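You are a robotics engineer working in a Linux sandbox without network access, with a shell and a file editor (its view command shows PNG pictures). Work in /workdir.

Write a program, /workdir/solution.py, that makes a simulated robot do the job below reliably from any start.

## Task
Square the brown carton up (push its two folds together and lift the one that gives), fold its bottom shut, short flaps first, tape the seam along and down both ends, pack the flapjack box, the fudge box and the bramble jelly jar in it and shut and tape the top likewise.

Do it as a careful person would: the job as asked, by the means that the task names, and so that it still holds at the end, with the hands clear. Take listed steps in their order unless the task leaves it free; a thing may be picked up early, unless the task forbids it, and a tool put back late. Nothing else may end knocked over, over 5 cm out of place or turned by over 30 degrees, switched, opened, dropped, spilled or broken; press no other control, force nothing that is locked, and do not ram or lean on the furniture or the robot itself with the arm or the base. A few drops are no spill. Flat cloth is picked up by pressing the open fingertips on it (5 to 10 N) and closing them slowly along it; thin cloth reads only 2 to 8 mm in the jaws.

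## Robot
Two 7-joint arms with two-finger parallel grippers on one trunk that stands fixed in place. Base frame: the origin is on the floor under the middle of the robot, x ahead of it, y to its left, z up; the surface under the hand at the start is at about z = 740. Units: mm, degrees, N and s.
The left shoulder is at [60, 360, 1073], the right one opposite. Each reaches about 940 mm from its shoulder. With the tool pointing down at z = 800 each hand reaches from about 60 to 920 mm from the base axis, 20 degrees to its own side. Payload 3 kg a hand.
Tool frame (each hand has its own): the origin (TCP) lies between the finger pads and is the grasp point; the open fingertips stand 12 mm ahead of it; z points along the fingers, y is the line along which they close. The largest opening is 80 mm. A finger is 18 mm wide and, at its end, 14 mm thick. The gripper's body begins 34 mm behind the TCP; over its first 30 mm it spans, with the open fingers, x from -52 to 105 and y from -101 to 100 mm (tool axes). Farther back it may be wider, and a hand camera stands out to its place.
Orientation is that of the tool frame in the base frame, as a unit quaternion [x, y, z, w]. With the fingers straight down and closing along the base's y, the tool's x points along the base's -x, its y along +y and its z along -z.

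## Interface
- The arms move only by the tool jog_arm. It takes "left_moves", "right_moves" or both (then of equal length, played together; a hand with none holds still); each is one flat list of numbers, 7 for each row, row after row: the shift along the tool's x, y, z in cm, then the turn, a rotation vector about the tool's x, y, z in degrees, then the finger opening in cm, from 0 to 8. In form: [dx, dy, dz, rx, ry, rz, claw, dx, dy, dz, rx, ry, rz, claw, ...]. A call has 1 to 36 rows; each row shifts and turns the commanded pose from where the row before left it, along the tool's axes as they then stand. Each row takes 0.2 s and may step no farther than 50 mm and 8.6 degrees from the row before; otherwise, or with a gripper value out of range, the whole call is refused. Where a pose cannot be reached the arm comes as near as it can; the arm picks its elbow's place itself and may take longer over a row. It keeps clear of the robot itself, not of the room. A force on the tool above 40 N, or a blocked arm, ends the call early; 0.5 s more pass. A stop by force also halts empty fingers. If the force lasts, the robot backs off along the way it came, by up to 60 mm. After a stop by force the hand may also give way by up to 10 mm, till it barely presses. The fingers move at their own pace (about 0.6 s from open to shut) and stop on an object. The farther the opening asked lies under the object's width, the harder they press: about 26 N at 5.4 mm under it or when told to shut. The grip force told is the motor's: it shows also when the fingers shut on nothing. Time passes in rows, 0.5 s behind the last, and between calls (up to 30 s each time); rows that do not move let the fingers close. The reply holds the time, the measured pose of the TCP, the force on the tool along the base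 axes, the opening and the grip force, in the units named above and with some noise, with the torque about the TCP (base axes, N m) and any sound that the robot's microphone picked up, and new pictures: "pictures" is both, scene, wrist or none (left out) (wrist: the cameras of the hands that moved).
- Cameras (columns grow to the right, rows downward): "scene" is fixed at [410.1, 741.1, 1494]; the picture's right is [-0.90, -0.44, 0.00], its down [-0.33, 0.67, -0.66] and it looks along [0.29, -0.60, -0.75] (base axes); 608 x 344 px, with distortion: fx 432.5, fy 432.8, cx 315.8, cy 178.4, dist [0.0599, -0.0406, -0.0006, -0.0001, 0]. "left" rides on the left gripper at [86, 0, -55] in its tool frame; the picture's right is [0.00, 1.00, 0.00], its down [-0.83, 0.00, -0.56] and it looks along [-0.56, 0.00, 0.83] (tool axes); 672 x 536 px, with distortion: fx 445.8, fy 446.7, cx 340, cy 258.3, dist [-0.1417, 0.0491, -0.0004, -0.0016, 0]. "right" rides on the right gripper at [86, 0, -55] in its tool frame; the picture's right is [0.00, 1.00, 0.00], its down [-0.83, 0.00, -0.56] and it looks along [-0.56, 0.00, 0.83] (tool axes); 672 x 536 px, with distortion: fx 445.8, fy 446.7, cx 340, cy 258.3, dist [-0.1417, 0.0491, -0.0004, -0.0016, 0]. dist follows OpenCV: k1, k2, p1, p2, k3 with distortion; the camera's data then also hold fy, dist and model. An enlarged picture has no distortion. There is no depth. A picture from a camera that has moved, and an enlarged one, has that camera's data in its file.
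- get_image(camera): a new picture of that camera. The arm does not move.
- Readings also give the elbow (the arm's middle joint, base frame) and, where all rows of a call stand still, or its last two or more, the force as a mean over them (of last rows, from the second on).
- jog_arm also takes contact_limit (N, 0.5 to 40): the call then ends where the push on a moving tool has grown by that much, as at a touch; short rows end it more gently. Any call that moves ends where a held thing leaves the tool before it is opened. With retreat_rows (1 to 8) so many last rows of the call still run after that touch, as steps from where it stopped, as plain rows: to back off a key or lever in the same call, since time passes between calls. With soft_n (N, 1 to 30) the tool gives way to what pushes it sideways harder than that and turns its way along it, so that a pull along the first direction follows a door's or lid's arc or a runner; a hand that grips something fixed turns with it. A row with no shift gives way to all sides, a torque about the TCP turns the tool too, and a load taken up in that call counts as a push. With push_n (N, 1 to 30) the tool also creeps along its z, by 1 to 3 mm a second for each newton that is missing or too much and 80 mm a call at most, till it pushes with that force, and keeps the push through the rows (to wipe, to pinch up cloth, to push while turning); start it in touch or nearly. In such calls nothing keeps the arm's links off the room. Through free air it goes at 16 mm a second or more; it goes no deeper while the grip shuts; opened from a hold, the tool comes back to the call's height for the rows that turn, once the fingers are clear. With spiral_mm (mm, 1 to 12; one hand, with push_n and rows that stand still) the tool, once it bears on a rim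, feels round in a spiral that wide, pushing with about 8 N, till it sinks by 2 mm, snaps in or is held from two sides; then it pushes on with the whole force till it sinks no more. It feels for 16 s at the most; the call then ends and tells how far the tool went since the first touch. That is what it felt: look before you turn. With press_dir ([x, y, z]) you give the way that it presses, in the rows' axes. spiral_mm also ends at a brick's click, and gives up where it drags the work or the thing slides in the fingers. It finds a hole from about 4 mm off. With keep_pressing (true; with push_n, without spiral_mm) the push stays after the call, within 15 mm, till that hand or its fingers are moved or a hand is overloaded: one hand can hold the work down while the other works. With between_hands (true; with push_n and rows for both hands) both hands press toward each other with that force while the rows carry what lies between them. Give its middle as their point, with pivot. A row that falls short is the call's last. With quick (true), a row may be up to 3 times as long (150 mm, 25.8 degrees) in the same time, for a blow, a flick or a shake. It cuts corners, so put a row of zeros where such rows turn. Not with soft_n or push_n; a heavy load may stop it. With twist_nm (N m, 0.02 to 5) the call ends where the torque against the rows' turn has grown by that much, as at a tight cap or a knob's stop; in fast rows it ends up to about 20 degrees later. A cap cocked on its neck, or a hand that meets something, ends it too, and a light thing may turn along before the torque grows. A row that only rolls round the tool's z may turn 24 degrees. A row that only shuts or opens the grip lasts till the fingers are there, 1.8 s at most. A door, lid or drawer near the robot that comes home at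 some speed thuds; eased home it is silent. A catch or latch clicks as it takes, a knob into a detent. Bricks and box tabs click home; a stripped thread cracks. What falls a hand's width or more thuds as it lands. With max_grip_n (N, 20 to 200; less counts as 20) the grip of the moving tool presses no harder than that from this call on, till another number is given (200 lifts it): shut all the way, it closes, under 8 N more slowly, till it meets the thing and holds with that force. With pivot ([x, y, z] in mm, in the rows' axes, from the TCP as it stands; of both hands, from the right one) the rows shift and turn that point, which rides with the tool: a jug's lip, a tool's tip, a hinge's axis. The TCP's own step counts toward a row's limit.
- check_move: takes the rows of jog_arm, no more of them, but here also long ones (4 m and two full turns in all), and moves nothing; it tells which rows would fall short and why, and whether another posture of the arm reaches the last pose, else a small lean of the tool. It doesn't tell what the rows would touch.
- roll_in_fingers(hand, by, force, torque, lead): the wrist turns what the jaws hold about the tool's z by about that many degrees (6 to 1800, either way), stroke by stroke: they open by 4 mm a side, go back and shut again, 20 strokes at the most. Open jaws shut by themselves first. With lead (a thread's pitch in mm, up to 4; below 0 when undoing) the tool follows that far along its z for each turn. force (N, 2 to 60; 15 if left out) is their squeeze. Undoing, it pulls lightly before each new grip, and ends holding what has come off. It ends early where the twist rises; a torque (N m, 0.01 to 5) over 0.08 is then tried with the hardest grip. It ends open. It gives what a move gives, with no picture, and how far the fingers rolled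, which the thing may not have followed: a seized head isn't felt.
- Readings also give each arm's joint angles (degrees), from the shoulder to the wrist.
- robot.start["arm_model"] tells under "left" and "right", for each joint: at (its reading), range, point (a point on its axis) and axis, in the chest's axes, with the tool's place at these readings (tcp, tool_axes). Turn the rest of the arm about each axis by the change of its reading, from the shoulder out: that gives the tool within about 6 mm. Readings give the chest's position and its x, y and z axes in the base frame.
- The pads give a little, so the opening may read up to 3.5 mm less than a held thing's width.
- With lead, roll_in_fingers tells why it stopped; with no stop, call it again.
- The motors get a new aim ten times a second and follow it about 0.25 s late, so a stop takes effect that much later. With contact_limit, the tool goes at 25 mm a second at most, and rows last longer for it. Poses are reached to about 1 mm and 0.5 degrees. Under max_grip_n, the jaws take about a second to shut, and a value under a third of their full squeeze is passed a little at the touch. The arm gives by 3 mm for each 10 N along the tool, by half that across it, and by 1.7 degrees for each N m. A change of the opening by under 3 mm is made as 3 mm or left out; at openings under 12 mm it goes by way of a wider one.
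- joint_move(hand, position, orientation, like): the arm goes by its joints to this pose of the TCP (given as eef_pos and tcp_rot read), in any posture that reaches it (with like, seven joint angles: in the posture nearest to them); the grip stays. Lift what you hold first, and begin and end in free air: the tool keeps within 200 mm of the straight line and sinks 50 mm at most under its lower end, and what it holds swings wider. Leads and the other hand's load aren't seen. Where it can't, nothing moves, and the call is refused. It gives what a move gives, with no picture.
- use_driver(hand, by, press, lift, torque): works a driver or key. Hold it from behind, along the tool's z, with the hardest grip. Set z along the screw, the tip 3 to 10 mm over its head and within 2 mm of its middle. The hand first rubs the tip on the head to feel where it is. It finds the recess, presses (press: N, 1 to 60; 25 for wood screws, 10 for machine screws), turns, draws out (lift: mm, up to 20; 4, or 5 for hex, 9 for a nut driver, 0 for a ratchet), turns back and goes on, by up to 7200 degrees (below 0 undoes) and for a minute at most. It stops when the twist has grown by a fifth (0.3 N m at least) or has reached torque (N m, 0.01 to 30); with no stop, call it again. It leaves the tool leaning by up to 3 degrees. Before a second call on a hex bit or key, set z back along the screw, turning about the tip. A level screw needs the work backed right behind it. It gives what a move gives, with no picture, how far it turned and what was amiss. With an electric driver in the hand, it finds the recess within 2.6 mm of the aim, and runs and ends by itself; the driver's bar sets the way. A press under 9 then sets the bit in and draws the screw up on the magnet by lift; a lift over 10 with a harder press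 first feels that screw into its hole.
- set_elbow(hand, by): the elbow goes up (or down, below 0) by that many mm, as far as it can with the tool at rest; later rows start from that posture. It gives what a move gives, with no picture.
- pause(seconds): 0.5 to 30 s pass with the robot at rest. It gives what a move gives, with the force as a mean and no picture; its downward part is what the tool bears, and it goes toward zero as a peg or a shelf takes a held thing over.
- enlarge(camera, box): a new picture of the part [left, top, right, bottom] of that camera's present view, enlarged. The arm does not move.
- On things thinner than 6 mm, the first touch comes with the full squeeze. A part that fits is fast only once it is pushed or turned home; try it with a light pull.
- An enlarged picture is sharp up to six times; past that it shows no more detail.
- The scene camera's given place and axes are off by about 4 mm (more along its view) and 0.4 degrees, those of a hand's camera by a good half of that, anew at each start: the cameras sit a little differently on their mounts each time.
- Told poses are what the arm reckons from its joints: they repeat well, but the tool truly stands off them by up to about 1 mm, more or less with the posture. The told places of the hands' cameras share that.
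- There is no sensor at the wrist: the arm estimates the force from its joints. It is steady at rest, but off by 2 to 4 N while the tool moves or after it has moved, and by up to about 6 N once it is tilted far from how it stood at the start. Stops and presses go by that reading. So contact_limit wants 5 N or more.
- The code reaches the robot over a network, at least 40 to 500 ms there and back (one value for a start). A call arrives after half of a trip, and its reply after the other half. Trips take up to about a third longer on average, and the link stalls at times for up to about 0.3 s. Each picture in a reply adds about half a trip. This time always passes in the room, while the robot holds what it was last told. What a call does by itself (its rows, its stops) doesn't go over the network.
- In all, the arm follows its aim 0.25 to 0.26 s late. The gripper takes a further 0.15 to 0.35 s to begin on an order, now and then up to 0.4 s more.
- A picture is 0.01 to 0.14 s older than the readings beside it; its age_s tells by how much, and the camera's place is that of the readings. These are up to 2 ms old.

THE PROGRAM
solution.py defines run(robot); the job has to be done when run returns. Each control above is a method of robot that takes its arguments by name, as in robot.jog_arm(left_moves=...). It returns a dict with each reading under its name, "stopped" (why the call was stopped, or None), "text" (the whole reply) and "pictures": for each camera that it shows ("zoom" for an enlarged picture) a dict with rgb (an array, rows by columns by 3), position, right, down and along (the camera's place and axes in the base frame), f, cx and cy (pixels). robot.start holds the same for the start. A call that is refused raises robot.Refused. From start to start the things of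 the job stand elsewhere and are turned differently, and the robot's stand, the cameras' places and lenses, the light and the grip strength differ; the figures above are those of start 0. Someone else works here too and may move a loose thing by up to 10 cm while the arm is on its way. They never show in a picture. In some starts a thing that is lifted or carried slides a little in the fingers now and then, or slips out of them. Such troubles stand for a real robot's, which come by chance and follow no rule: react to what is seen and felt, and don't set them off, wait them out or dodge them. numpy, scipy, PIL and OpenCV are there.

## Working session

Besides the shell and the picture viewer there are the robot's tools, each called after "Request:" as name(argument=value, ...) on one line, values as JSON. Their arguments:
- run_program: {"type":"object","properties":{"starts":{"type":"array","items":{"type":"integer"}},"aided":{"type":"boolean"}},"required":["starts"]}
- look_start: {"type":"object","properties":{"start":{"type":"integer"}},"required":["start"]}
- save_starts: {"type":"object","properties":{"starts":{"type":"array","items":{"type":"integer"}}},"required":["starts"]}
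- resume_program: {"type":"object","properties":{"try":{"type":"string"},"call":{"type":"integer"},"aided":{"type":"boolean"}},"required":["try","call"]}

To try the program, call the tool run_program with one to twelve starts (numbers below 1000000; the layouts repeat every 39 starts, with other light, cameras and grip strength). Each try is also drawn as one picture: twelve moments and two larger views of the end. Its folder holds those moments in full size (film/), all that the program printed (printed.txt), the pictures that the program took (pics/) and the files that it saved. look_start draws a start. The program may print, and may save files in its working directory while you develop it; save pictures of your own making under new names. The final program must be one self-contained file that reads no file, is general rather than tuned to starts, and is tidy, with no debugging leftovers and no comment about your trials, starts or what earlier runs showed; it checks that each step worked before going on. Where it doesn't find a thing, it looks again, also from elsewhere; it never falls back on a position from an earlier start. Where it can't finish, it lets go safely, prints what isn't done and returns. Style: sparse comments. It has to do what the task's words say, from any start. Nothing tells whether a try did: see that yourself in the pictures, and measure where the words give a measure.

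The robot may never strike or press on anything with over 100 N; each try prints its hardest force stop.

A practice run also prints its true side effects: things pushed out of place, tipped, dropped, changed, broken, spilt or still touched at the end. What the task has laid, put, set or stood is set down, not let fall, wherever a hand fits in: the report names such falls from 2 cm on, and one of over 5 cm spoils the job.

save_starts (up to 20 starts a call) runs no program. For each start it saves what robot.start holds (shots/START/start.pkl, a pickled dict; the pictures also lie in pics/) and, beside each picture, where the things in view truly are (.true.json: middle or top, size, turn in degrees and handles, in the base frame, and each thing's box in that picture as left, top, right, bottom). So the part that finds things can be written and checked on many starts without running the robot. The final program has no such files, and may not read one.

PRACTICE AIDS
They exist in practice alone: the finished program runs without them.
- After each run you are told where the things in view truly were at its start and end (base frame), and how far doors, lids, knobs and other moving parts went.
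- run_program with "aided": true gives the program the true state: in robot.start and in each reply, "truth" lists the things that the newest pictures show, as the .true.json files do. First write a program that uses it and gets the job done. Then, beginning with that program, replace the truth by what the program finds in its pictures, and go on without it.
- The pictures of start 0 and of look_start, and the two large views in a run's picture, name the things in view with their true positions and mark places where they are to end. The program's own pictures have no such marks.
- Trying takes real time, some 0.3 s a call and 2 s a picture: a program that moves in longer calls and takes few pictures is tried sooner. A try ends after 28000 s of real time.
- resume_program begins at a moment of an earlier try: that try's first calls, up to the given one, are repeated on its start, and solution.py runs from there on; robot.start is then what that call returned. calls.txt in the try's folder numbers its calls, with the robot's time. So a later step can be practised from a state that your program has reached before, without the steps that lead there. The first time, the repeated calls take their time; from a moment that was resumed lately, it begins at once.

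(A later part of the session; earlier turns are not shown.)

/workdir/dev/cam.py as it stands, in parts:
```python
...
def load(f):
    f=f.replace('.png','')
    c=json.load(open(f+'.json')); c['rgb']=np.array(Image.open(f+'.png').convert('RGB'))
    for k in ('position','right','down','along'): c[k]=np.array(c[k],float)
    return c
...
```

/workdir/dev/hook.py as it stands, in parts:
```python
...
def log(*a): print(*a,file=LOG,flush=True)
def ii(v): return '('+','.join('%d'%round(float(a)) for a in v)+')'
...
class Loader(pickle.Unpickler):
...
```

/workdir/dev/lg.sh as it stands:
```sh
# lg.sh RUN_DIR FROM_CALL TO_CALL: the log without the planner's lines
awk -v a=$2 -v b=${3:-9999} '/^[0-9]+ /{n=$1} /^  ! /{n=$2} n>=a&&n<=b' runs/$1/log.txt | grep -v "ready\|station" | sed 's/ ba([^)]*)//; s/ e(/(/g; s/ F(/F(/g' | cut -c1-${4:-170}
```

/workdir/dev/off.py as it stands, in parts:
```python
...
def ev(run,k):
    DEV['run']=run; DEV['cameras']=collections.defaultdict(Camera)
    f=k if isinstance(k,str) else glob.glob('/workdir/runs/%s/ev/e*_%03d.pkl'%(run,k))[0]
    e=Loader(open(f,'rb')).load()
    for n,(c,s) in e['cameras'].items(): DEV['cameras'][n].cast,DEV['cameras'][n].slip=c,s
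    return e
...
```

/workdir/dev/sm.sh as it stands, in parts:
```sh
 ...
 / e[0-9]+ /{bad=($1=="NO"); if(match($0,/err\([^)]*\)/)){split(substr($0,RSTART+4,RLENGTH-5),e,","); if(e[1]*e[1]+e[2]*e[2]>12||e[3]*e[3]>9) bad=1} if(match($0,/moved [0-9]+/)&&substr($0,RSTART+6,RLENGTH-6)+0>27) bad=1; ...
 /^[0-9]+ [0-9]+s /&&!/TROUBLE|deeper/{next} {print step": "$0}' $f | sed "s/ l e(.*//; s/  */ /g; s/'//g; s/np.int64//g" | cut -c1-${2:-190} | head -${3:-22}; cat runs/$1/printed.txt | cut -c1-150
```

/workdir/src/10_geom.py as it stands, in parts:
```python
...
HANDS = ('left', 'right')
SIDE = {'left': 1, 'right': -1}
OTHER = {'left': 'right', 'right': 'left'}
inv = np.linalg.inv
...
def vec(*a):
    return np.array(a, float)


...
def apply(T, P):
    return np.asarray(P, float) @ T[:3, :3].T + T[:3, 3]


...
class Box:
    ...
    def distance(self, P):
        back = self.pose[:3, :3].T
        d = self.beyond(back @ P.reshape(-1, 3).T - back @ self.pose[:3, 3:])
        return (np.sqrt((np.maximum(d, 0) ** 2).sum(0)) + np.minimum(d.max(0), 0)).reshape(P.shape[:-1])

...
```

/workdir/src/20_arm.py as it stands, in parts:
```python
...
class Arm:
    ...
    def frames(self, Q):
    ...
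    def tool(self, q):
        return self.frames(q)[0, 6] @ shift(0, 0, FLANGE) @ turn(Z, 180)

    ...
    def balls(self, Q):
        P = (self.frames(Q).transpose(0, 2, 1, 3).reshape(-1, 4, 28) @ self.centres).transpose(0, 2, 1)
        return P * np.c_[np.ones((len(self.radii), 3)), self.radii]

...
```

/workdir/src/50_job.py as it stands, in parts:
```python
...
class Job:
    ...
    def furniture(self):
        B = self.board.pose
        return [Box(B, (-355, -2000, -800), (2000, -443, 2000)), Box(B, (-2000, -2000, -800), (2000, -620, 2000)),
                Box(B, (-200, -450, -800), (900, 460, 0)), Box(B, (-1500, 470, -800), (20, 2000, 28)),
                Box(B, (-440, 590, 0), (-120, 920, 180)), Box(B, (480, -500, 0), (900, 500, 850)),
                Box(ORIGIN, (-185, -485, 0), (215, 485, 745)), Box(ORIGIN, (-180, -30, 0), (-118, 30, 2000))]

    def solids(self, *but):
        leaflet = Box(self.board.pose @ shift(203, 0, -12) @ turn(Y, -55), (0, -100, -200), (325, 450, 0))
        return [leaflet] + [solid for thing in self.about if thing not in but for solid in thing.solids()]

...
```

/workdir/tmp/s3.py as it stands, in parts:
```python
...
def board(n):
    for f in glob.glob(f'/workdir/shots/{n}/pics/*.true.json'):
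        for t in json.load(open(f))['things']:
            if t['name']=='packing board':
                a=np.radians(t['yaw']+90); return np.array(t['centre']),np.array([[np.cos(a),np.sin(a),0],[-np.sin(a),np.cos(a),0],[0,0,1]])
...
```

View /workdir/tmp/a.png

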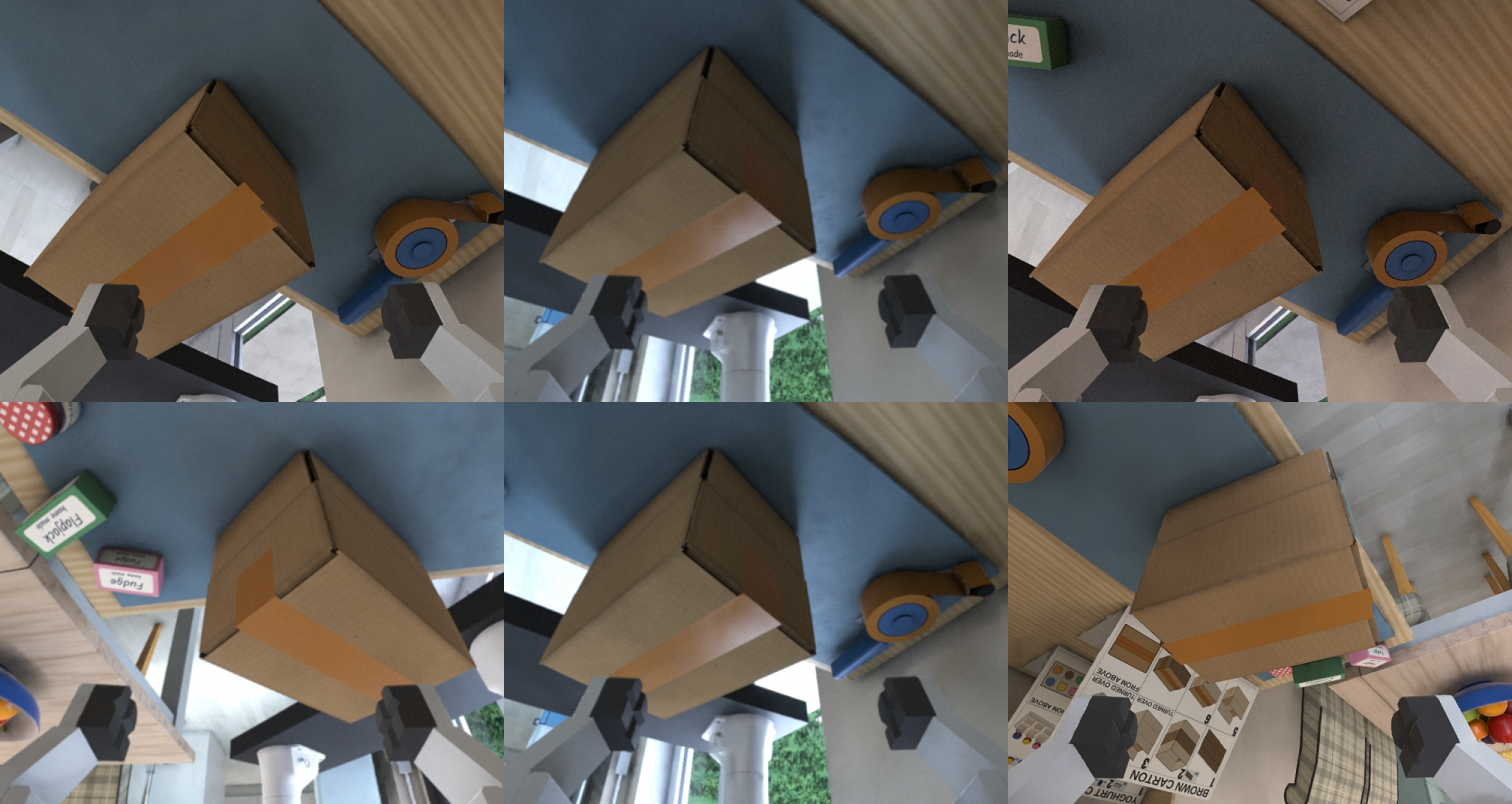

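```bash
cd /workdir; awk '/^== 7 /{p=1} p' runs/050_start70/log.txt | head -42 | sed 's/ ba([^)]*)//; s/ e(/(/g; s/np.float64//g' | cut -c1-200; echo; awk '/^== 7 /{p=1} p' runs/050_start60/log.txt | head -48 | sed 's/ ba([^)]*)//; s/ e(/(/g' | cut -c1-230; grep station runs/050_start{60,70,77}/log.txt
```

```text
== 7 tape call 107 real 524 cpu 104
    ready 0 [0.73] [('r',)]
    109 e24 find tape gun ['0.6 0.92 119'] err(1.5,1.9,-0.0)  
    ready 0 [0.76] [('r', '(-43,-19,-6,150,-5,65,-6)')]
    112 e25 confirm tape gun 0.3 1.1 1.00 73 0.3 74 err(1.6,1.9,-0.0)  
116 326s tape gun 21.9 37.8 l(0,0,1) F(3,-6,-5) r(-1,0,0) F(2,-2,-7) | br(-155,141,131) 175.0 90 bbf=46 fbf=44 lbf=87 lw=90 rbf=87 rw=90
    ready 0 [0.13] [('l',), ('r',)]
    119 e26 confirm carton 3.9 1.4 0.77 256 5.4 250 err(1.6,0.6,0.7)  
121 338s hold l(0,-1,8) F(4,-3,8) r(0,0,0) F(1,-1,-4) | br(-155,140,131) 175.0 90 bbf=86 fbf=86 lbf=90 lw=90 rbf=90 rw=90
122 340s come l(-1,-1,8) F(0,0,0) r(0,1,0) F(0,0,0) | br(-155,140,131) 175.0 90 bbf=87 fbf=87 lbf=90 lw=90 rbf=90 rw=90
  ! 123 jog_arm  {'heard': 'rip'}
123 342s far l(-1,-1,8) F(-1,2,-1) r(1,-1,1) F(6,-2,0) | br(-155,140,132) 175.0 90 bbf=87 fbf=87 lbf=90 lw=90 rbf=90 rw=90
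  ! 124 jog_arm  {'heard': 'rip'}
124 344s up l(-1,-1,8) F(-2,2,-1) r(1,1,1) F(5,-1,-1) | br(-155,140,132) 175.0 90 bbf=87 btf=1 fbf=87 lbf=90 lw=90 rbf=90 rw=90
  ! 125 jog_arm  {'heard': 'rip'}
125 349s over l(0,0,5) F(0,-1,-4) r(0,0,4) F(2,-1,9) | br(-155,141,131) 175.0 90 bbf=90 fbf=90 lbf=90 lw=90 rbf=90 rw=90
  ! 126 jog_arm  {'heard': 'rip, rip'}
126 352s begin l(0,-1,5) F(0,-1,-4) r(1,0,4) F(1,0,9) | br(-155,141,131) 175.0 90 bbf=90 fbf=90 lbf=90 lw=90 rbf=90 rw=90
  ! 129 jog_arm  {'heard': 'rip, rip, rip, rip'}
129 365s along l(0,-1,5) F(-3,1,-1) r(1,0,3) F(1,-2,7) | br(-154,140,131) 175.0 90 bbf=90 btf=1 fbf=90 lbf=90 lw=90 rbf=90 rw=90
  ! 130 jog_arm  {'the right upper arm leant on something, up to 26 N': '', 'heard': 'snap'}
  ! 131 jog_arm  {'the right upper arm leant on something, up to 24 N': ''}
131 372s deeper l(0,-1,5) F(-3,3,-2) r(2,0,1) F(9,5,5) | br(-154,140,131) 175.0 90 bbf=90 btf=1 fbf=90 lbf=90 lw=90 rbf=90 rw=90
  ! 132 jog_arm  {'the right upper arm leant on something, up to 10 N': ''}
132 373s deeper l(0,-1,5) F(-3,2,-2) r(1,0,1) F(7,3,4) | br(-154,140,131) 175.0 90 bbf=90 btf=1 fbf=90 lbf=90 lw=90 rbf=90 rw=90
  ! 133 jog_arm  {'the right upper arm leant on something, up to 7 N': ''}
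133 374s deeper l(0,-1,5) F(-2,2,-3) r(1,0,0) F(6,2,3) | br(-154,140,131) 175.0 90 bbf=90 btf=1 fbf=90 lbf=90 lw=90 rbf=90 rw=90
  ! 134 jog_arm  {'the right upper arm leant on something, up to 7 N': ''}
134 375s near l(0,-1,5) F(-2,2,-2) r(1,0,1) F(6,2,4) | br(-154,140,131) 175.0 90 bbf=90 btf=1 fbf=90 lbf=90 lw=90 rbf=90 rw=90
  ! 135 jog_arm  {'the right upper arm leant on something, up to 11 N': ''}
135 377s down l(0,-1,5) F(-3,3,-2) r(2,-1,1) F(10,0,4) | br(-154,140,131) 175.0 90 bbf=90 btf=1 fbf=90 lbf=90 lw=90 rbf=90 rw=90
  ! 136 jog_arm  {'the right upper arm leant on something, up to 8 N': ''}
136 381s cut l(0,-1,5) F(-2,3,-1) r(1,0,1) F(2,-1,0) | br(-154,140,131) 175.0 90 bbf=90 fbf=90 lbf=90 lw=90 rbf=90 rw=90
    ready 0 [0.97] [('r',)]
142 393s down l(0,0,1) F(-1,1,-10) r(3,-1,7) F(1,2,12) | br(-155,140,131) 175.0 90 bbf=90 fbf=90 lbf=90 lw=90 rbf=90 rw=90
145 399s put back l(0,0,1) F(-2,2,-9) r(1,-1,1) F(2,-3,1) | br(-155,140,131) 175.0 90 bbf=90 fbf=90 lbf=90 lw=90 rbf=90 rw=90
    ready 0 [1.0] [('l',)]
    ready 0 [1.0] [('r',)]
    149 e27 find carton ['0.4 0.50 411'] err(-0.1,1.4,0.7)  (-2,90,90,90,90)
    149 e28 changed 408 (-35,-4)   
    NO 149 e29 strip ['0.52', '0.48'] strip ['-0.01'] strip []   
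    ready 0 [0.0, 0.0, 0.0, 0.0, 0.0, 0.0] None

== 7 tape call 107 real 479 cpu 98
    ready 0 [0.71] [('r',)]
    109 e24 find tape gun ['0.6 0.93 123'] err(0.9,1.0,-0.2)  
    ready 0 [0.64] [('r', '(-129,-74,72,145,53,96,-56)')]
    112 e25 confirm tape gun 0.6 1.1 1.00 73 0.7 74 err(1.0,1.2,-0.2)  
116 289s tape gun 21.8 20.8 l(0,0,1) F(2,0,2) r(-1,0,0) F(0,-2,-4) | br(-157,98,131) 176.0 90 bbf=46 fbf=42 lbf=88 lw=89 rbf=88 rw=89
    ready 0 [0.38] [('r', '(-51,40,47,88,77,85,84)'), ('l',)]
    refused it found no way there; nothing moved
    121 e26 confirm carton 3.7 1.7 0.65 220 5.3 227 err(1.0,0.4,0.3)  
123 303s hold l(-1,-1,8) F(3,-1,13) r(0,0,0) F(2,-2,-3) | br(-157,98,131) 176.0 90 bbf=85 fbf=86 lbf=90 lw=89 rbf=90 rw=89
124 305s come l(-1,-1,8) F(0,0,0) r(0,1,0) F(0,0,0) | br(-157,98,131) 176.0 90 bbf=85 fbf=86 lbf=90 lw=89 rbf=90 rw=89
125 307s deeper l(-1,-1,8) F(0,1,0) r(1,0,1) F(0,0,-1) | br(-157,98,131) 176.0 90 bbf=85 fbf=86 lbf=90 lw=89 rbf=90 rw=89
126 308s deeper l(-1,-1,8) F(-1,1,0) r(1,0,0) F(1,-1,-1) | br(-157,98,131) 176.0 90 bbf=85 fbf=86 lbf=90 lw=89 rbf=90 rw=89
127 308s deeper l(-2,-1,8) F(-2,1,0) r(1,0,1) F(2,-1,-1) | br(-157,97,132) 176.0 90 bbf=85 btf=1 fbf=86 lbf=90 lw=89 rbf=90 rw=89
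128 309s far l(-2,-1,8) F(-2,2,0) r(1,0,1) F(2,-1,-1) | br(-157,97,132) 176.0 90 bbf=85 btf=1 fbf=86 lbf=90 lw=89 rbf=90 rw=89
129 311s up l(-2,-1,8) F(-2,1,0) r(1,0,0) F(2,-2,0) | br(-157,97,132) 176.0 90 bbf=85 btf=1 fbf=86 lbf=90 lw=89 rbf=90 rw=89
130 316s over l(-1,-1,7) F(0,0,-1) r(0,0,0) F(-1,-1,-1) | br(-158,98,131) 176.0 90 bbf=85 fbf=86 lbf=90 lw=89 rbf=90 rw=89
131 319s deeper l(-1,-1,7) F(0,0,-1) r(0,0,0) F(-2,-2,0) | br(-158,98,131) 176.0 90 bbf=86 fbf=87 lbf=90 lw=89 rbf=90 rw=89
132 320s deeper l(-1,-1,7) F(0,0,-1) r(0,0,1) F(-2,-2,1) | br(-158,98,131) 176.0 90 bbf=86 fbf=87 lbf=90 lw=89 rbf=90 rw=89
133 321s deeper l(-1,-1,7) F(0,0,-2) r(0,0,1) F(-2,-2,4) | br(-158,98,131) 176.0 90 bbf=87 fbf=88 lbf=90 lw=89 rbf=90 rw=89
134 322s deeper l(-1,-1,5) F(0,1,-4) r(1,0,2) F(-2,-3,8) | br(-158,98,131) 176.0 90 bbf=88 fbf=90 lbf=90 lw=89 rbf=90 rw=89
135 322s begin l(-1,-1,5) F(0,1,-4) r(1,0,3) F(-2,-3,11) | br(-158,98,131) 176.0 90 bbf=88 fbf=90 lbf=90 lw=89 rbf=90 rw=89
138 334s along l(0,1,4) F(-1,3,-4) r(1,-1,2) F(-1,-1,5) | br(-152,92,131) 174.0 90 bbf=47 btf=10 fbf=90 ftf=-6 lbf=90 lw=89 rbf=90 rw=89
  ! 139 swerve right (-79,-18,42,157,65,135,-2) (-75,-18,32,171,39,119,-67) (-32,-18,-15,172,39,115,-46) other (-3,67,69,96,-54,29,-19)
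  ! 139 jog_arm  {'right hand out of reach, approached as far as the arm can': "row 21 (row 21: the arm would meet the robot's body; short by 5.0 mm and 1.0 degrees)", 'the right upper arm leant on something, up to 18 N': ''}
139 340s TROUBLE a hand did not reach its place l(0,1,7) F(0,2,-1) r(0,0,0) F(13,4,13) | br(-152,92,131) 174.0 90 bbf=47 btf=9 fbf=84 ftf=-4 lbf=89 lw=89 rbf=89 rw=89
  ! 140 jog_arm  {'the right upper arm leant on something, up to 18 N': ''}
  ! 141 jog_arm  {'the right upper arm leant on something, up to 20 N': ''}
    ready 0 [0.54] [('r', '(-24,-26,-20,168,8,119,-26)', '(-41,-24,-6,145,-4,75,-4)')]
    refused it found no way there; nothing moved
    refused it found no way there; nothing moved
  ! 144 joint_move  {'the right upper arm leant on something, up to 18 N': ''}
    refused it found no way there; nothing moved
    ready 0 [1.0] [('l',)]
  ! 146 jog_arm  {'the right upper arm leant on something, up to 13 N': ''}
    ready 2 [0.0, 0.11, 1.0] [('r', '(-41,-21,-8,167,23,95,-21)', '(-43,-27,5,143,3,64,-2)')]
  ! 147 joint_move  {'the right upper arm leant on something, up to 12 N': ''}
    ready 0 [0.63] [('r', '(-43,-24,-4,145,-3,75,-5)')]
151 357s down l(-1,0,1) F(2,-2,-11) r(1,0,3) F(-3,1,10) | br(-155,97,131) 174.0 90 bbf=46 fbf=47 lbf=88 lw=89 rbf=88 rw=89
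154 362s put back l(-1,0,1) F(2,-1,-11) r(-1,0,0) F(-2,-3,3) | br(-155,97,131) 174.0 90 bbf=46 fbf=47 lbf=88 lw=89 rbf=88 rw=89
    ready 0 [0.69] [('r',)]
    156 e27 find tape gun ['0.5 0.94 121'] err(0.6,0.7,0.5) moved 33 
    ready 0 [0.45] [('r',)]
    159 e28 confirm tape gun 0.7 1.2 1.00 72 0.7 72 err(0.7,0.9,0.4)  
163 377s tape gun 21.8 21.2 l(-1,0,1) F(0,0,-11) r(0,0,0) F(-2,-4,-1) | br(-155,97,131) 174.0 90 bbf=46 fbf=47 lbf=88 lw=89 rbf=88 rw=89
    ready 0 [0.33] [('r', '(-45,37,39,88,82,89,83)'), ('l', '(-72,-66,102,71,47,67,40)')]
    NO 166 e29 confirm carton 2.0 2.6 0.11 36 107.5 190 err(-28.1,-47.5,-20.7)  
    ready 0 [1.0] [('l',)]
runs/050_start60/log.txt:== 1 choose_station call 12 real 82 cpu 8
runs/050_start60/log.txt:    station (-104,60,0) 42 0 0.16
runs/050_start60/log.txt:    station (-104,40,0) 42 6 0.40
runs/050_start70/log.txt:== 1 choose_station call 12 real 79 cpu 9
runs/050_start70/log.txt:    station (-104,60,0) 42 0 0.09
runs/050_start70/log.txt:    station (-104,60,0) 48 1 0.33
runs/050_start70/log.txt:    station (-104,80,0) 42 2 0.45
runs/050_start77/log.txt:== 1 choose_station call 12 real 78 cpu 7
runs/050_start77/log.txt:    station (-104,60,0) 42 0 0.11
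runs/050_start77/log.txt:    station (-104,40,0) 42 7 0.22
```

```bash
cd /workdir; grep -h "tape gun [0-9]" runs/050_start*/log.txt | cut -c1-60 | head -30; ls runs/050_start60; sed -n 112,124p runs/050_start60/calls.txt | cut -c1-200; cat > tmp/a2.py <<'E'
exec(open('/workdir/dev/off.py').read())
for r,ks in (('050_start60',(25,26,27,28,29)),('050_start70',(25,26,27))):
  for k in ks:
    e=ev(r,k); print(r,k,e['TR']['tape gun'])
E
python3 tmp/a2.py | cut -c1-330
```

```text
    88 e21 confirm tape gun 0.7 1.2 1.00 71 0.9 71 err(0.7,1
92 241s tape gun 21.8 32.6 l e(0,0,0) F(2,0,-3) r e(-1,-1,0)
    133 e29 confirm tape gun 0.7 1.2 1.00 70 0.9 70 err(0.4,
137 340s tape gun 21.8 32.4 l e(0,0,0) F(2,-1,-11) r e(0,0,0
    177 e37 confirm tape gun 0.6 1.2 1.00 71 0.8 72 err(0.5,
    110 e24 confirm tape gun 2.0 1.2 0.97 68 2.0 69 err(-1.2
114 317s tape gun 21.9 37.7 l e(0,1,1) F(1,-1,0) r e(-1,0,1)
    87 e21 confirm tape gun 0.8 1.1 0.99 69 0.9 69 err(0.3,1
91 242s tape gun 21.8 40.8 l e(1,0,0) F(-1,0,0) r e(0,0,0) F
    135 e29 confirm tape gun 1.2 1.2 0.99 67 1.3 69 err(1.3,
139 340s tape gun 21.8 41.2 l e(0,0,0) F(0,0,-13) r e(0,0,0)
    180 e37 confirm tape gun 1.2 1.2 0.97 67 1.4 69 err(0.9,
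184 437s tape gun 21.8 41.3 l e(0,0,0) F(1,1,-9) r e(0,0,0) 
    97 e23 confirm tape gun 1.9 1.2 0.93 66 1.8 67 err(0.2,0
101 259s tape gun 21.8 33.6 l e(0,1,0) F(-1,2,-1) r e(-1,0,0
    141 e28 confirm tape gun 1.9 1.2 0.97 69 2.2 68 err(-0.1
145 354s tape gun 21.8 33.8 l e(-1,1,0) F(2,0,-16) r e(-1,0,
    185 e36 confirm tape gun 1.1 1.1 0.95 69 1.3 66 err(0.9,
189 449s tape gun 21.8 33.9 l e(1,0,0) F(1,0,-13) r e(-1,0,0
    112 e25 confirm tape gun 0.6 1.1 1.00 73 0.7 74 err(1.0,
116 289s tape gun 21.8 20.8 l e(0,0,1) F(2,0,2) r e(-1,0,0) 
    159 e28 confirm tape gun 0.7 1.2 1.00 72 0.7 72 err(0.7,
163 377s tape gun 21.8 21.2 l e(-1,0,1) F(0,0,-11) r e(0,0,0
    183 e32 confirm tape gun 0.5 1.2 1.00 72 0.5 73 err(0.7,
187 426s tape gun 21.8 20.9 l e(0,-1,0) F(1,0,-11) r e(0,0,0
    97 e23 confirm tape gun 0.7 1.2 1.00 71 0.8 71 err(-0.7,
101 242s tape gun 21.8 29.9 l e(0,0,0) F(1,1,-2) r e(-1,0,0)
    270 e59 confirm tape gun 1.1 1.1 1.00 72 1.4 70 err(-0.1
274 577s tape gun 21.8 29.9 l e(0,0,1) F(-1,0,-3) r e(0,0,0)
    112 e25 confirm tape gun 0.3 1.1 1.00 73 0.3 74 err(1.6,
calls.txt
ev
film
film.png
log.txt
pics
printed.txt
solution.py
st
112 281.5 s get_image
113 283.2 s jog_arm
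114 284.9 s jog_arm
115 286.5 s pause
116 289.4 s jog_arm
117 292.8 s joint_move
118 295.4 s joint_move
119 298.7 s jog_arm
120 298.8 s get_image
121 300.7 s jog_arm
122 303.1 s jog_arm
123 305.2 s jog_arm
124 306.8 s jog_armTraceback (most recent call last):
  File "/workdir/tmp/a2.py", line 4, in <module>
    e=ev(r,k); print(r,k,e['TR']['tape gun'])
                         ~~~~~~~^^^^^^^^^^^^
KeyError: 'tape gun'
```

```bash
cd /workdir; cat > tmp/a2.py <<'E'
exec(open('/workdir/dev/off.py').read())
for r,ks in (('050_start60',(25,26,27,28,29)),('050_start70',(25,26,27))):
  for k in ks:
    e=ev(r,k); print(r,k,[v for n,v in e['TR'].items() if 'gun' in n])
E
python3 tmp/a2.py | cut -c1-330; grep -h "s tape gun [0-9]" runs/0[34]*/log.txt | awk '{print $6}' | sort -n | tr '\n' ' '; for f in runs/050_start*/log.txt; do echo $f $(grep -m1 "s tape gun [0-9]" $f | cut -c1-30); done; ls runs/050_start60/film
```

```text
050_start60 25 [{'name': 'blue tape gun', 'centre': [334.0, -635.0, 781.0], 'size': [307.0, 125.0, 58.0], 'yaw': -40.0, 'tilt': 0, 'foot_top_z': [752.0, 810.0], 'handles': [[252.0, -588.0, 781.0]]}]
050_start60 26 [{'name': 'blue tape gun', 'centre': [760.0, -320.0, 1154.0], 'size': [307.0, 125.0, 58.0], 'yaw': 124.0, 'tilt': 112, 'foot_top_z': [990.0, 1319.0], 'handles': [[770.0, -358.0, 1241.0]]}]
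050_start60 27 [{'name': 'blue tape gun', 'centre': [317.0, -629.0, 781.0], 'size': [307.0, 125.0, 58.0], 'yaw': -56.0, 'tilt': 0, 'foot_top_z': [752.0, 810.0], 'handles': [[250.0, -562.0, 781.0]]}]
050_start60 28 [{'name': 'blue tape gun', 'centre': [317.0, -629.0, 781.0], 'size': [307.0, 125.0, 58.0], 'yaw': -56.0, 'tilt': 0, 'foot_top_z': [752.0, 810.0], 'handles': [[250.0, -562.0, 781.0]]}]
050_start60 29 [{'name': 'blue tape gun', 'centre': [759.0, -321.0, 1153.0], 'size': [307.0, 125.0, 58.0], 'yaw': 127.0, 'tilt': 110, 'foot_top_z': [987.0, 1318.0], 'handles': [[770.0, -356.0, 1240.0]]}]
050_start70 25 [{'name': 'blue tape gun', 'centre': [323.0, -644.0, 781.0], 'size': [307.0, 125.0, 58.0], 'yaw': -40.0, 'tilt': 0, 'foot_top_z': [752.0, 810.0], 'handles': [[240.0, -597.0, 781.0]]}]
050_start70 26 [{'name': 'blue tape gun', 'centre': [778.0, -319.0, 1148.0], 'size': [307.0, 125.0, 58.0], 'yaw': 176.0, 'tilt': 90, 'foot_top_z': [982.0, 1314.0], 'handles': [[793.0, -320.0, 1242.0]]}]
050_start70 27 [{'name': 'blue tape gun', 'centre': [310.0, -636.0, 781.0], 'size': [307.0, 125.0, 58.0], 'yaw': -50.0, 'tilt': 0, 'foot_top_z': [752.0, 810.0], 'handles': [[237.0, -576.0, 781.0]]}]
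runs/050_start39/log.txt 92 241s tape gun 21.8 32.6 l e
runs/050_start46/log.txt 114 317s tape gun 21.9 37.7 l
runs/050_start48/log.txt 91 242s tape gun 21.8 40.8 l e
runs/050_start55/log.txt
runs/050_start57/log.txt 101 259s tape gun 21.8 33.6 l
runs/050_start60/log.txt 116 289s tape gun 21.8 20.8 l
runs/050_start67/log.txt 101 242s tape gun 21.8 29.9 l
runs/050_start70/log.txt 116 326s tape gun 21.9 37.8 l
runs/050_start77/log.txt
00_0s.png
01_52s.png
02_70s.png
03_94s.png
04_124s.png
05_152s.png
06_180s.png
07_214s.png
08_260s.png
09_327s.png
10_385s.png
11_447s.png
```

```bash
cd /workdir; awk '/^== 6 /{p=1} p' runs/050_start46/log.txt | head -14 | sed 's/ ba([^)]*)//; s/ e(/(/g' | cut -c1-220; echo; awk '/^== 5 /{p=1} p' runs/050_start77/log.txt | head -24 | sed 's/ ba([^)]*)//; s/ e(/(/g' | cut -c1-220; cat > tmp/a3.py <<'E'
exec(open('/workdir/dev/off.py').read())
def job(run,step):
    DEV['run']=run
    n,sk,aim,op,T,d,cams=Loader(open('/workdir/runs/%s/st/%d.pkl'%(run,step),'rb')).load()
    j=Job.__new__(Job); j.__dict__.update(d); return j
def look(j,h,q):
    a=Arm(h,vec(60,360*SIDE[h],1073)); P=a.balls(vec(*q))[0]; print(h,q,'tool',ii(apply(inv(j.board.pose),a.tool(vec(*q))[:3,3])))
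    names=['f%d'%k for k in range(8)]+['leaflet']+[t.name for t in j.about for s in t.solids()]
    for n,s in zip(names,j.furniture()+j.solids()):
        d=s.distance(P[:,:3].copy())-P[:,3]
        if d[:20].min()<60: print('   ',n,'ball',d[:20].argmin(),'%.0f'%d[:20].min(),ii(apply(inv(j.board.pose),P[d[:20].argmin(),:3])))
    return a,P
if __name__=='__main__':
    j=job('050_start46',6); look(j,'right',(-36,24,75,138,56,4,-97)); look(j,'right',(-47,11,83,138,54,15,-89))
    j=job('050_start77',6); look(j,'right',(-20,-8,7,147,-11,40,-92)); look(j,'right',(30,-24,-43,138,-27,62,-83)); look(j,'left',(-86,-86,87,66,88,94,-66))
E
python3 tmp/a3.py
```

```text
== 6 fold_long_flaps call 64 real 321 cpu 72
    ready 0 [1.0] [('l', '(-34,18,70,117,-19,59,-62)'), ('r', '(-51,-41,68,131,31,74,-74)')]
    68 e17 confirm carton 1.5 0.3 0.76 470 1.5 478 err(-0.7,0.1,0.5)  
69 219s pinned l(0,0,2) F(1,2,7) r(0,0,0) F(1,6,-2) | br(-12,87,131) 162.0 90 bbf=-61 fbf=-61 lbf=106 lw=89 rbf=108 rw=89
  ! 71 swerve right (-61,-31,87,136,31,56,-68) (-36,24,75,138,56,4,-97) (-47,11,83,138,54,15,-89) other (-23,27,57,120,-30,49,-56)
  ! 71 jog_arm stopped in row 19 (right hand): the arm was blocked (forearm on something outside); the commanded pose is now  {'the right forearm leant on something, up to 60 N': ''}
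71 226s TROUBLE a move was stopped in row 19 (right hand): the arm was blocked (forearm on something outside) l(0,0,1) F(1,2,3) r(0,0,0) F(-1,3,-1) | br(-12,89,131) 162.0 90 bbf=49 fbf=-61 ftf=2 lbf=107 lw=88 rbf=108 rw=
    ready 0 [0.02] [('r', '(-3,-30,41,134,-10,13,-51)', '(80,-21,-50,132,-23,69,-30)'), ('l',)]
    refused it found no way there; nothing moved
  ! 75 other posture right (-45,-8,81,137,13,17,-61) (-75,10,109,138,26,22,-67)
  ! 75 joint_move stopped (right hand): the force on the tool passed its limit at 57 N (the readings are from after the stop); t {}
75 233s TROUBLE a move was stopped (right hand): the force on the tool passed its limit at 57 N (the readings are from after the stop) l(0,0,1) F(3,-1,1) r(0,0,0) F(1,1,4) | br(-6,120,131) 163.0 90 bbf=6 fbf=-61 ftf=2 lb
    ready 0 [0.0] None
    ready 0 [1.0] [('l',)]

== 5 fold_short_flaps call 90 real 402 cpu 106
    ready 0 [0.3] [('r',), ('l',)]
  ! 92 swerve left (39,16,4,93,12,64,-62) (41,22,28,100,-7,39,-190) (16,34,60,98,-34,45,-174) other (-122,-26,108,104,45,82,53)
    94 e20 confirm carton 3.0 0.2 0.85 654 3.0 670 err(1.4,-1.1,-0.7)  
96 241s short l(-1,1,4) F(-2,3,5) r(1,-1,3) F(4,-1,5) | br(-156,100,131) 177.0 90 bbf=-60 fbf=-60 lbf=112 lw=89 rbf=110 rtf=1 rw=89
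    ready 0 [0.62] [('l', '(-88,-87,61,88,103,120,-90)')]
    ready 0 [0.69] [('r', '(-6,-75,6,168,9,74,-15)')]
    102 e21 find carton ['0.3 0.52 442'] err(1.6,-1.6,-0.4)  (1,-59,53,-58,61)
    102 e22 changed 443 (-38,-39)   
102 256s rest l(0,0,1) F(0,3,-2) r(0,-1,0) F(2,0,-4) | br(-157,100,131) 177.0 90 bbf=-60 fbf=-60 lbf=65 lw=90 rbf=63 rtf=1 rw=90
== 6 fold_long_flaps call 102 real 452 cpu 108
    ready 0 [0.07] [('r', '(-23,-18,6,139,-7,57,-99)'), ('l',)]
    106 e23 confirm carton 3.3 0.3 0.79 484 3.7 480 err(1.6,-1.6,-0.4)  
107 264s pinned l(1,0,3) F(2,5,4) r(0,0,0) F(2,-1,-3) | br(-161,100,132) 177.0 89 bbf=-60 fbf=-60 lbf=108 lw=89 rbf=104 rtf=1 rw=89
  ! 108 swerve right (-20,-18,4,139,-8,57,-99) (-20,-8,7,147,-11,40,-92) (30,-24,-43,138,-27,62,-83) other (-86,-86,87,66,88,94,-66)
  ! 108 jog_arm stopped in row 1 (right hand): the arm was blocked (forearm on something outside); the commanded pose is now t {'the right forearm leant on something, up to 43 N': ''}
108 266s TROUBLE a move was stopped in row 1 (right hand): the arm was blocked (forearm on something outside) l(1,0,3) F(0,4,1) r(0,0,0) F(1,0,-2) | br(-161,100,132) 177.0 90 bbf=-60 fbf=-60 ftf=1 lbf=107 lw=89 rbf=103 r
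  ! 110 jog_arm stopped in row 2 (right hand): the arm was blocked (forearm on something outside); the commanded pose is now t {'the right forearm leant on something, up to 49 N': ''}
    ready 0 [0.0] None
    ready 0 [0.87] [('l',)]
    ready 3 [0.0, 0.34, 0.54, 0.55] [('r', '(57,48,-90,140,-5,76,-99)', '(55,81,-122,136,60,104,-111)')]
    ready 0 [0.11] [('r', '(8,0,-31,99,24,76,-106)', '(-34,-18,18,139,-3,56,-103)'), ('l',)]
  ! 116 swerve left (-76,-82,58,136,61,105,-52) (-90,-78,85,58,82,101,-63) (35,47,33,62,-24,78,-29) other (-34,-18,17,139,-3,56,-102)
    NO 118 e24 confirm carton 1.6 1.9 0.02 9 169.7 77 err(16.9,140.0,11.6)  
right (-36, 24, 75, 138, 56, 4, -97) tool (-54,-18,196)
    f0 ball 7 -32 (-308,-419,577)
right (-47, 11, 83, 138, 54, 15, -89) tool (-48,-31,237)
    f0 ball 7 -8 (-366,-396,618)
right (-20, -8, 7, 147, -11, 40, -92) tool (10,-80,205)
    f0 ball 7 57 (-312,-330,646)
right (30, -24, -43, 138, -27, 62, -83) tool (27,-104,312)
    f0 ball 7 -50 (-305,-437,618)
left (-86, -86, 87, 66, 88, 94, -66) tool (-140,81,174)
```

```bash
cd /workdir; cat > tmp/a4.py <<'E'
exec(open('/workdir/dev/off.py').read())
A={h:Arm(h,vec(60,360*SIDE[h],1073)) for h in HANDS}
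def pts(h,q):
    T=A[h].frames(q)[0]; t=A[h].tool(q); return dict(s=T[0,:3,3],e=T[3,:3,3],w=T[4,:3,3],f=t[:3,3]-107*t[:3,2],t=t[:3,3])
def seg(a,b,c,d): return np.linalg.norm(np.linspace(a,b,30)[:,None]-np.linspace(c,d,30),axis=2).min()
def ds(h,q,o):
    p,r=pts(h,q),pts(OTHER[h],o); g=A[h].balls(q)[0],A[OTHER[h]].balls(o)[0]
    G=np.linalg.norm(g[0][:-3,None,:3]-g[1][None,:-3,:3],axis=2)-g[0][:-3,None,3]-g[1][None,:-3,3]
    return 'ff%3d gap%3d arm%3d e%s'%(seg(p['e'],p['w'],r['e'],r['w']),G.min(),G[:16].min(),ii(p['e']))
for f in sorted(glob.glob('/workdir/runs/0[45]*/log.txt')):
    for l in open(f):
        if 'swerve' in l:
            h=l.split()[3]; q0,qp,qr,o=[vec(*eval(x)) for x in re.findall(r'\([-0-9,]+\)',l)]
            d=np.linalg.norm(pts(h,qp)['e']-pts(h,qr)['e'])
            if d>25 and np.linalg.norm(pts(h,qp)['t']-pts(h,qr)['t'])<25: print(f[14:25],l.split()[1],h[0],'d%3d'%d,'| 0',ds(h,q0,o),'| P',ds(h,qp,o),'| R',ds(h,qr,o),ii(qr))
E
python3 tmp/a4.py
```

```text
048_start16 7 r d 50 | 0 ff248 gap 27 arm 27 e(-47,-101,1240) | P ff238 gap 21 arm 21 e(-47,-100,1239) | R ff244 gap 30 arm 30 e(-56,-132,1276) (-47,-58,59,137,40,82,62)
048_start16 23 l d 78 | 0 ff362 gap166 arm213 e(48,352,1399) | P ff215 gap 21 arm 78 e(125,301,1388) | R ff221 gap 13 arm 84 e(184,352,1375) (142,-17,-90,105,-20,99,-7)
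048_start16 25 r d 43 | 0 ff219 gap 10 arm 15 e(-1,-261,1378) | P ff206 gap -5 arm  6 e(3,-261,1379) | R ff211 gap-10 arm 21 e(14,-302,1391) (-11,-22,36,131,-2,81,-44)
048_start8/ 16 l d 27 | 0 ff250 gap 26 arm 90 e(18,368,1397) | P ff236 gap 10 arm 75 e(23,365,1397) | R ff242 gap 12 arm 81 e(36,389,1397) (35,-21,-7,136,1,69,44)
048_start8/ 39 l d 35 | 0 ff259 gap 26 arm105 e(60,389,1398) | P ff245 gap 20 arm 91 e(64,384,1399) | R ff249 gap 16 arm 95 e(89,409,1395) (70,-19,-32,131,-8,68,44)
048_start8/ 47 l d 27 | 0 ff248 gap 31 arm 97 e(101,418,1392) | P ff235 gap 19 arm 85 e(105,407,1393) | R ff246 gap 23 arm 96 e(118,430,1387) (85,-21,-51,125,-16,89,3)
048_start8/ 63 l d 45 | 0 ff242 gap 30 arm 81 e(-11,345,1391) | P ff227 gap 14 arm 66 e(-7,344,1392) | R ff235 gap 15 arm 73 e(18,383,1396) (30,-23,1,138,-16,71,114)
048_start8/ 76 l d 57 | 0 ff239 gap 12 arm 92 e(83,388,1398) | P ff225 gap  8 arm 79 e(89,378,1398) | R ff237 gap  9 arm 91 e(126,420,1387) (93,-21,-50,128,-17,70,8)
049_start48 3 l d 27 | 0 ff343 gap102 arm191 e(112,343,1395) | P ff224 gap 20 arm 91 e(247,292,1332) | R ff231 gap 19 arm 93 e(259,317,1328) (2,25,26,83,-19,79,-60)
050_start39 59 l d 74 | 0 ff254 gap 46 arm125 e(-9,283,1383) | P ff224 gap  9 arm 96 e(173,329,1378) | R ff206 gap  8 arm 85 e(130,269,1379) (87,8,-52,137,48,35,83)
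050_start39 59 r d131 | 0 ff232 gap 80 arm 80 e(207,-107,1219) | P ff174 gap  5 arm  6 e(131,-73,1211) | R ff206 gap  8 arm 20 e(173,-157,1303) (77,35,-52,109,62,52,84)
050_start46 58 l d 25 | 0 ff245 gap 56 arm117 e(12,321,1394) | P ff217 gap 10 arm 98 e(164,308,1378) | R ff213 gap 15 arm 95 e(145,291,1381) (44,5,-7,138,40,30,91)
050_start46 101 r d230 | 0 ff389 gap139 arm139 e(121,-204,1353) | P ff476 gap190 arm303 e(114,-455,1381) | R ff424 gap184 arm242 e(12,-248,1376) (-33,-27,55,132,54,57,-79)
050_start48 58 l d103 | 0 ff255 gap 52 arm128 e(-1,238,1370) | P ff212 gap 15 arm 92 e(124,218,1360) | R ff229 gap 10 arm102 e(177,306,1373) (12,9,20,134,33,29,96)
050_start60 139 r d 80 | 0 ff495 gap133 arm274 e(107,-311,1392) | P ff508 gap181 arm248 e(94,-319,1395) | R ff532 gap173 arm268 e(30,-367,1398) (-32,-18,-15,172,39,115,-46)
050_start67 69 r d120 | 0 ff240 gap 76 arm 76 e(198,-101,1216) | P ff189 gap 12 arm 14 e(120,-72,1215) | R ff220 gap 12 arm 28 e(163,-148,1299) (80,36,-52,106,61,56,78)
050_start67 166 l d159 | 0 ff288 gap 61 arm126 e(124,375,1393) | P ff229 gap 40 arm 77 e(146,272,1376) | R ff274 gap 44 arm123 e(209,417,1358) (129,-22,-105,138,-6,32,-70)
050_start67 233 r d131 | 0 ff249 gap 95 arm 95 e(201,-95,1202) | P ff188 gap  8 arm 19 e(136,-68,1198) | R ff221 gap 13 arm 34 e(198,-149,1281) (-112,-38,144,106,61,46,77)
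050_start67 242 l d163 | 0 ff227 gap 47 arm120 e(-39,232,1357) | P ff171 gap  5 arm 73 e(90,173,1339) | R ff196 gap  5 arm 92 e(188,300,1368) (7,12,32,146,50,12,86)
050_start77 92 l d 77 | 0 ff313 gap115 arm187 e(186,251,1354) | P ff180 gap  5 arm 56 e(175,209,1339) | R ff183 gap  0 arm 65 e(243,233,1312) (16,34,60,98,-34,45,-174)
050_start77 116 l d187 | 0 ff442 gap230 arm230 e(54,45,1160) | P ff241 gap 39 arm 88 e(142,52,1146) | R ff284 gap 39 arm118 e(262,164,1238) (35,47,33,62,-24,78,-29)
```

```bash
cd /workdir; cat > tmp/a5.py <<'E'
exec(open('/workdir/tmp/a4.py').read().split('for f in sorted')[0])
def pair(h,q,o):
    g=A[h].balls(vec(*q))[0],A[OTHER[h]].balls(vec(*o))[0]
    G=np.linalg.norm(g[0][:-3,None,:3]-g[1][None,:-3,:3],axis=2)-g[0][:-3,None,3]-g[1][None,:-3,3]
    print(h,q,ds(h,vec(*q),vec(*o)),'pair',np.unravel_index(G.argmin(),G.shape),ii(G[:20].min(1)))
o=(-86,-86,87,66,88,94,-66)
for q in((-20,-18,4,139,-8,57,-99),(-20,-8,7,147,-11,40,-92),(30,-24,-43,138,-27,62,-83)): pair('right',q,o)
o=(-23,27,57,120,-30,49,-56)
for q in((-51,-41,68,131,31,74,-74),(-61,-31,87,136,31,56,-68),(-36,24,75,138,56,4,-97),(-47,11,83,138,54,15,-89)): pair('right',q,o)
E
python3 tmp/a5.py | sed 's/np.int64//g'; sed -n 100,110p runs/050_start77/calls.txt;  sed -n 68,73p runs/050_start46/calls.txt; cat dev/dry.py | head -95
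```

```text
right (-20, -18, 4, 139, -8, 57, -99) ff280 gap 73 arm 73 e(44,-348,1399) pair ((14), (17)) (195,212,233,263,259,286,315,345,300,317,259,209,167,126,74,120,156,162,145,144)
right (-20, -8, 7, 147, -11, 40, -92) ff229 gap 33 arm 33 e(98,-363,1397) pair ((14), (19)) (194,211,232,262,249,275,303,333,250,284,200,147,101,59,34,82,117,95,101,98)
right (30, -24, -43, 138, -27, 62, -83) ff303 gap102 arm102 e(25,-445,1386) pair ((14), (17)) (229,258,287,324,332,353,377,402,354,382,304,252,207,160,102,144,177,163,146,156)
right (-51, -41, 68, 131, 31, 74, -74) ff320 gap117 arm117 e(4,-169,1332) pair ((14), (17)) (524,526,519,506,392,415,439,466,344,354,333,281,240,187,118,153,183,153,137,155)
right (-61, -31, 87, 136, 31, 56, -68) ff281 gap 91 arm 91 e(55,-181,1346) pair ((14), (17)) (515,514,514,499,385,407,431,456,340,347,293,242,195,145,92,123,151,99,105,119)
right (-36, 24, 75, 138, 56, 4, -97) ff273 gap 33 arm 82 e(227,-383,1353) pair ((25), (25)) (526,525,529,540,470,472,477,484,350,387,293,244,196,141,82,119,148,157,125,133)
right (-47, 11, 83, 138, 54, 15, -89) ff283 gap 43 arm 94 e(168,-355,1381) pair ((25), (20)) (535,538,545,559,495,497,501,509,377,416,317,270,223,163,94,128,157,159,128,140)
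100 251.9 s get_image
101 256.2 s joint_move
102 256.2 s get_image
103 260.3 s joint_move
104 261.6 s jog_arm
105 261.7 s get_image
106 261.8 s get_image
107 264.5 s jog_arm
108 266.5 s jog_arm
109 268.6 s jog_arm
110 270.5 s jog_arm
68 215.8 s get_image
69 218.8 s jog_arm
70 220.7 s jog_arm
71 226.1 s jog_arm
72 228.3 s jog_arm
73 230.1 s jog_arm
"""dry run: a fake robot that only follows kinematically"""
import sys,pickle,json,glob,os,numpy as np
_d='/workdir/tmp/dry_start%s'%(sys.argv[1] if len(sys.argv)>1 else ''); os.makedirs(_d,exist_ok=True); os.chdir(_d)
exec(open('/workdir/solution.py').read())
class Fake:
    class Refused(Exception): pass
    def __init__(s,n):
        s.start=pickle.load(open(f'/workdir/shots/{n}/start.pkl','rb'))
        s.start['truth']=[t for f in glob.glob(f'/workdir/shots/{n}/pics/*.true.json') for t in json.load(open(f))['things']]
        s.q={h:vec(*s.start[h+'_joint angles']) for h in HANDS}; s.arm={h:Arm(h,vec(60,360*SIDE[h],1073)) for h in HANDS}
        s.T={h:pose(s.start[h+'_eef_pos'],Rotation.from_quat(s.start[h+'_tcp_rot']).as_matrix()) for h in HANDS}; s.t=0; s.w={h:80 for h in HANDS}; s.obj={h:0 for h in HANDS}; s.gap=1e3
    def reply(s):
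        r={'stopped':None,'time':s.t,'pictures':s.start['pictures']}
        for h in HANDS:
            r[h+'_eef_pos']=s.T[h][:3,3]; r[h+'_tcp_rot']=Rotation.from_matrix(s.T[h][:3,:3]).as_quat(); r[h+'_joint angles']=s.q[h]
            r[h+'_contact_force']=[0,0,0]; r[h+'_gripper_width']=max(s.w[h],s.obj[h]); r[h+'_grasp_force']=0
        return r
    def jog_arm(s,left_moves=None,right_moves=None,**kw):
        M={h:np.reshape(m,(-1,7)) for h,m in zip(HANDS,(left_moves,right_moves)) if m}; gap=1e3; bad=0
        for i in range(len(next(iter(M.values())))):
            for h,m in M.items():
                assert np.linalg.norm(m[i,:3])<=5 and np.linalg.norm(m[i,3:6])<=8.6
                s.T[h]=s.T[h]@pose(m[i,:3]*10,Rotation.from_rotvec(np.radians(m[i,3:6])).as_matrix()); s.w[h]=m[i,6]*10
                q,e=s.arm[h].solve(s.q[h],s.T[h]); s.q[h]=q[0]; bad=max(bad,e[0],-20*slack(q)[0])
            s.t+=.2
            P=[s.arm[h].balls(s.q[h])[0][:-3] for h in HANDS]
            G=np.linalg.norm(P[0][:,None,:3]-P[1][None,:,:3],axis=-1)-P[0][:,None,3]-P[1][None,:,3]
            if G.min()<gap: gap=G.min(); who=np.unravel_index(G.argmin(),G.shape)
        if gap<10 or bad>1: log('  ?? call',DEV['n'],'arm gap %.0f bad %.0f'%(gap,bad),ii(who))
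        s.t+=.7; return dict(s.reply(),heard='rip') if s.obj['right']==22 else s.reply()
    def joint_move(s,hand,position,orientation,like):
        s.T[hand]=pose(position,Rotation.from_quat(orientation).as_matrix()); s.q[hand]=vec(*like); s.t+=2.5; return s.reply()
    def pause(s,seconds): s.t+=seconds; return s.reply()
    def get_image(s,camera): return s.reply()
HB=np.array([(0,0,-130,48),(0,0,-165,46),(0,-62,-128,26),(0,90,-115,15),(88,0,-64,20),(50,0,-82,8),(-41,0,-62,18)]+[(0,y,z,21) for y in(-81,-40,0,40,81) for z in(-54,-88)],float)
def why(bot,plan,boxes,grip={},near=()):
    tr={}
    log('  WHY freedom %.2f'%bot.freedom(plan,grip,near))
    for h,path in plan.items():
        arm=bot.arm[h]; Q=arm.postures(path[0])
        if not len(Q): log('  WHY',h,'no posture'); continue
        rows=[]
        for q in Q:
            t=[q]; ms=[0]
            poses,legs=dense({0:path},60,12)
            for T,leg in zip(poses[0],legs):
                q,m=arm.solve(q,T); q=q[0]; t[leg:]=[q]; ms[leg:]=[m[0]]
            t=np.array(t); cl=arm.clearance(t,boxes,len(BALLS)); rows.append((min(cl.min()/30,slack(t).min(),1-max(ms),(t[:,3].min()-22)/15),t,cl,ms))
        sc,t,cl,ms=max(rows,key=lambda r:r[0]); tr[h]=arm.balls(t)
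        log('  WHY',h,'%.2f'%sc,ii(t[0]),'clear',ii(cl),'slack',ii(20*slack(t)),'q4',ii(t[:,3]),'miss',ii(ms))
        log('  WHY ways',[('%.2f'%w.score,len(w.swings)) for w in bot.ways(h,path,boxes,boxes)])
        log('  WHY    now',ii(bot.joints(h)),'clear now %d'%arm.clearance(bot.joints(h),boxes)[0],'at start %d'%arm.clearance(t[0],boxes)[0])
    if len(tr)==2:
        n=min(len(t) for t in tr.values()); log('  WHY gap',ii(gap_between(tr['left'][:n],tr['right'][:n])))
_ready=Bot.ready
def ready(self,plans,grip,fu,near,touched=(),moved=()):
    boxes=[*fu,*near,*touched]
    try: return _ready(self,plans,grip,fu,near,touched,moved)
    except NoWay:
        if len(plans)<5 or os.environ.get('WHY'): why(self,plans[0],boxes,grip,near)
        raise
Bot.ready=ready
def d_truth(th):
    j=DEV['job']
    try: return t_pose(j,th)
    except (IndexError,KeyError):
        return (planar(*{2:(682,49),3:(725,36)}[N],0,752) if th is j.board else j.board.pose@planar(4,-303,5)),()
def d_find(self,th,views,*a):
    if th.pose is None:
        th.pose,th.form=d_truth(th)
        if isinstance(th,Jar): th.lies(th.form[1]>45)
    elif isinstance(th,Jar): th.lies(th.form[1]>45)
    th.views=views
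    return True
def d_find_board(j):
    j.board.pose=d_truth(j.board)[0]; j.flat.pose=d_truth(j.flat)[0]; return []
class DFinder:
    def __init__(s,th,*a): s.thing=th
    def search(s,seeds,*a): return 1,seeds[0]
if not os.environ.get('SEE'):
    Eyes.view=lambda self,name,reply=None: self.bot.call('get_image',camera=name) and name
    Job.find_board=d_find_board; Finder=DFinder; balance=lambda *a:None; fit=lambda g,**k:[Fit(x[1],(),1,1,99) for x in g]
Eyes.find=d_find; Eyes.unmoved=Eyes.changed=Eyes.shows=lambda *a:True
Eyes.taped=lambda self,c:[True,True,True if len(c.views)>2 else None]
spy=lambda name:None
_grasp,_holds=Job.grasp,Bot.holds
def grasp(self,thing,h,lift,width,*a): self.bot.robot.obj[h]=width; return _grasp(self,thing,h,lift,width,*a)
def holds(self,h,solids=(),balls=()):
    if not solids: self.robot.obj[h]=0
    return _holds(self,h,solids,balls)
Job.grasp,Bot.holds=grasp,holds
if __name__=='__main__':
    N=int(sys.argv[1]); run(Fake(N)); print(''.join(l for l in open('log.txt') if 'heard' not in l))
```

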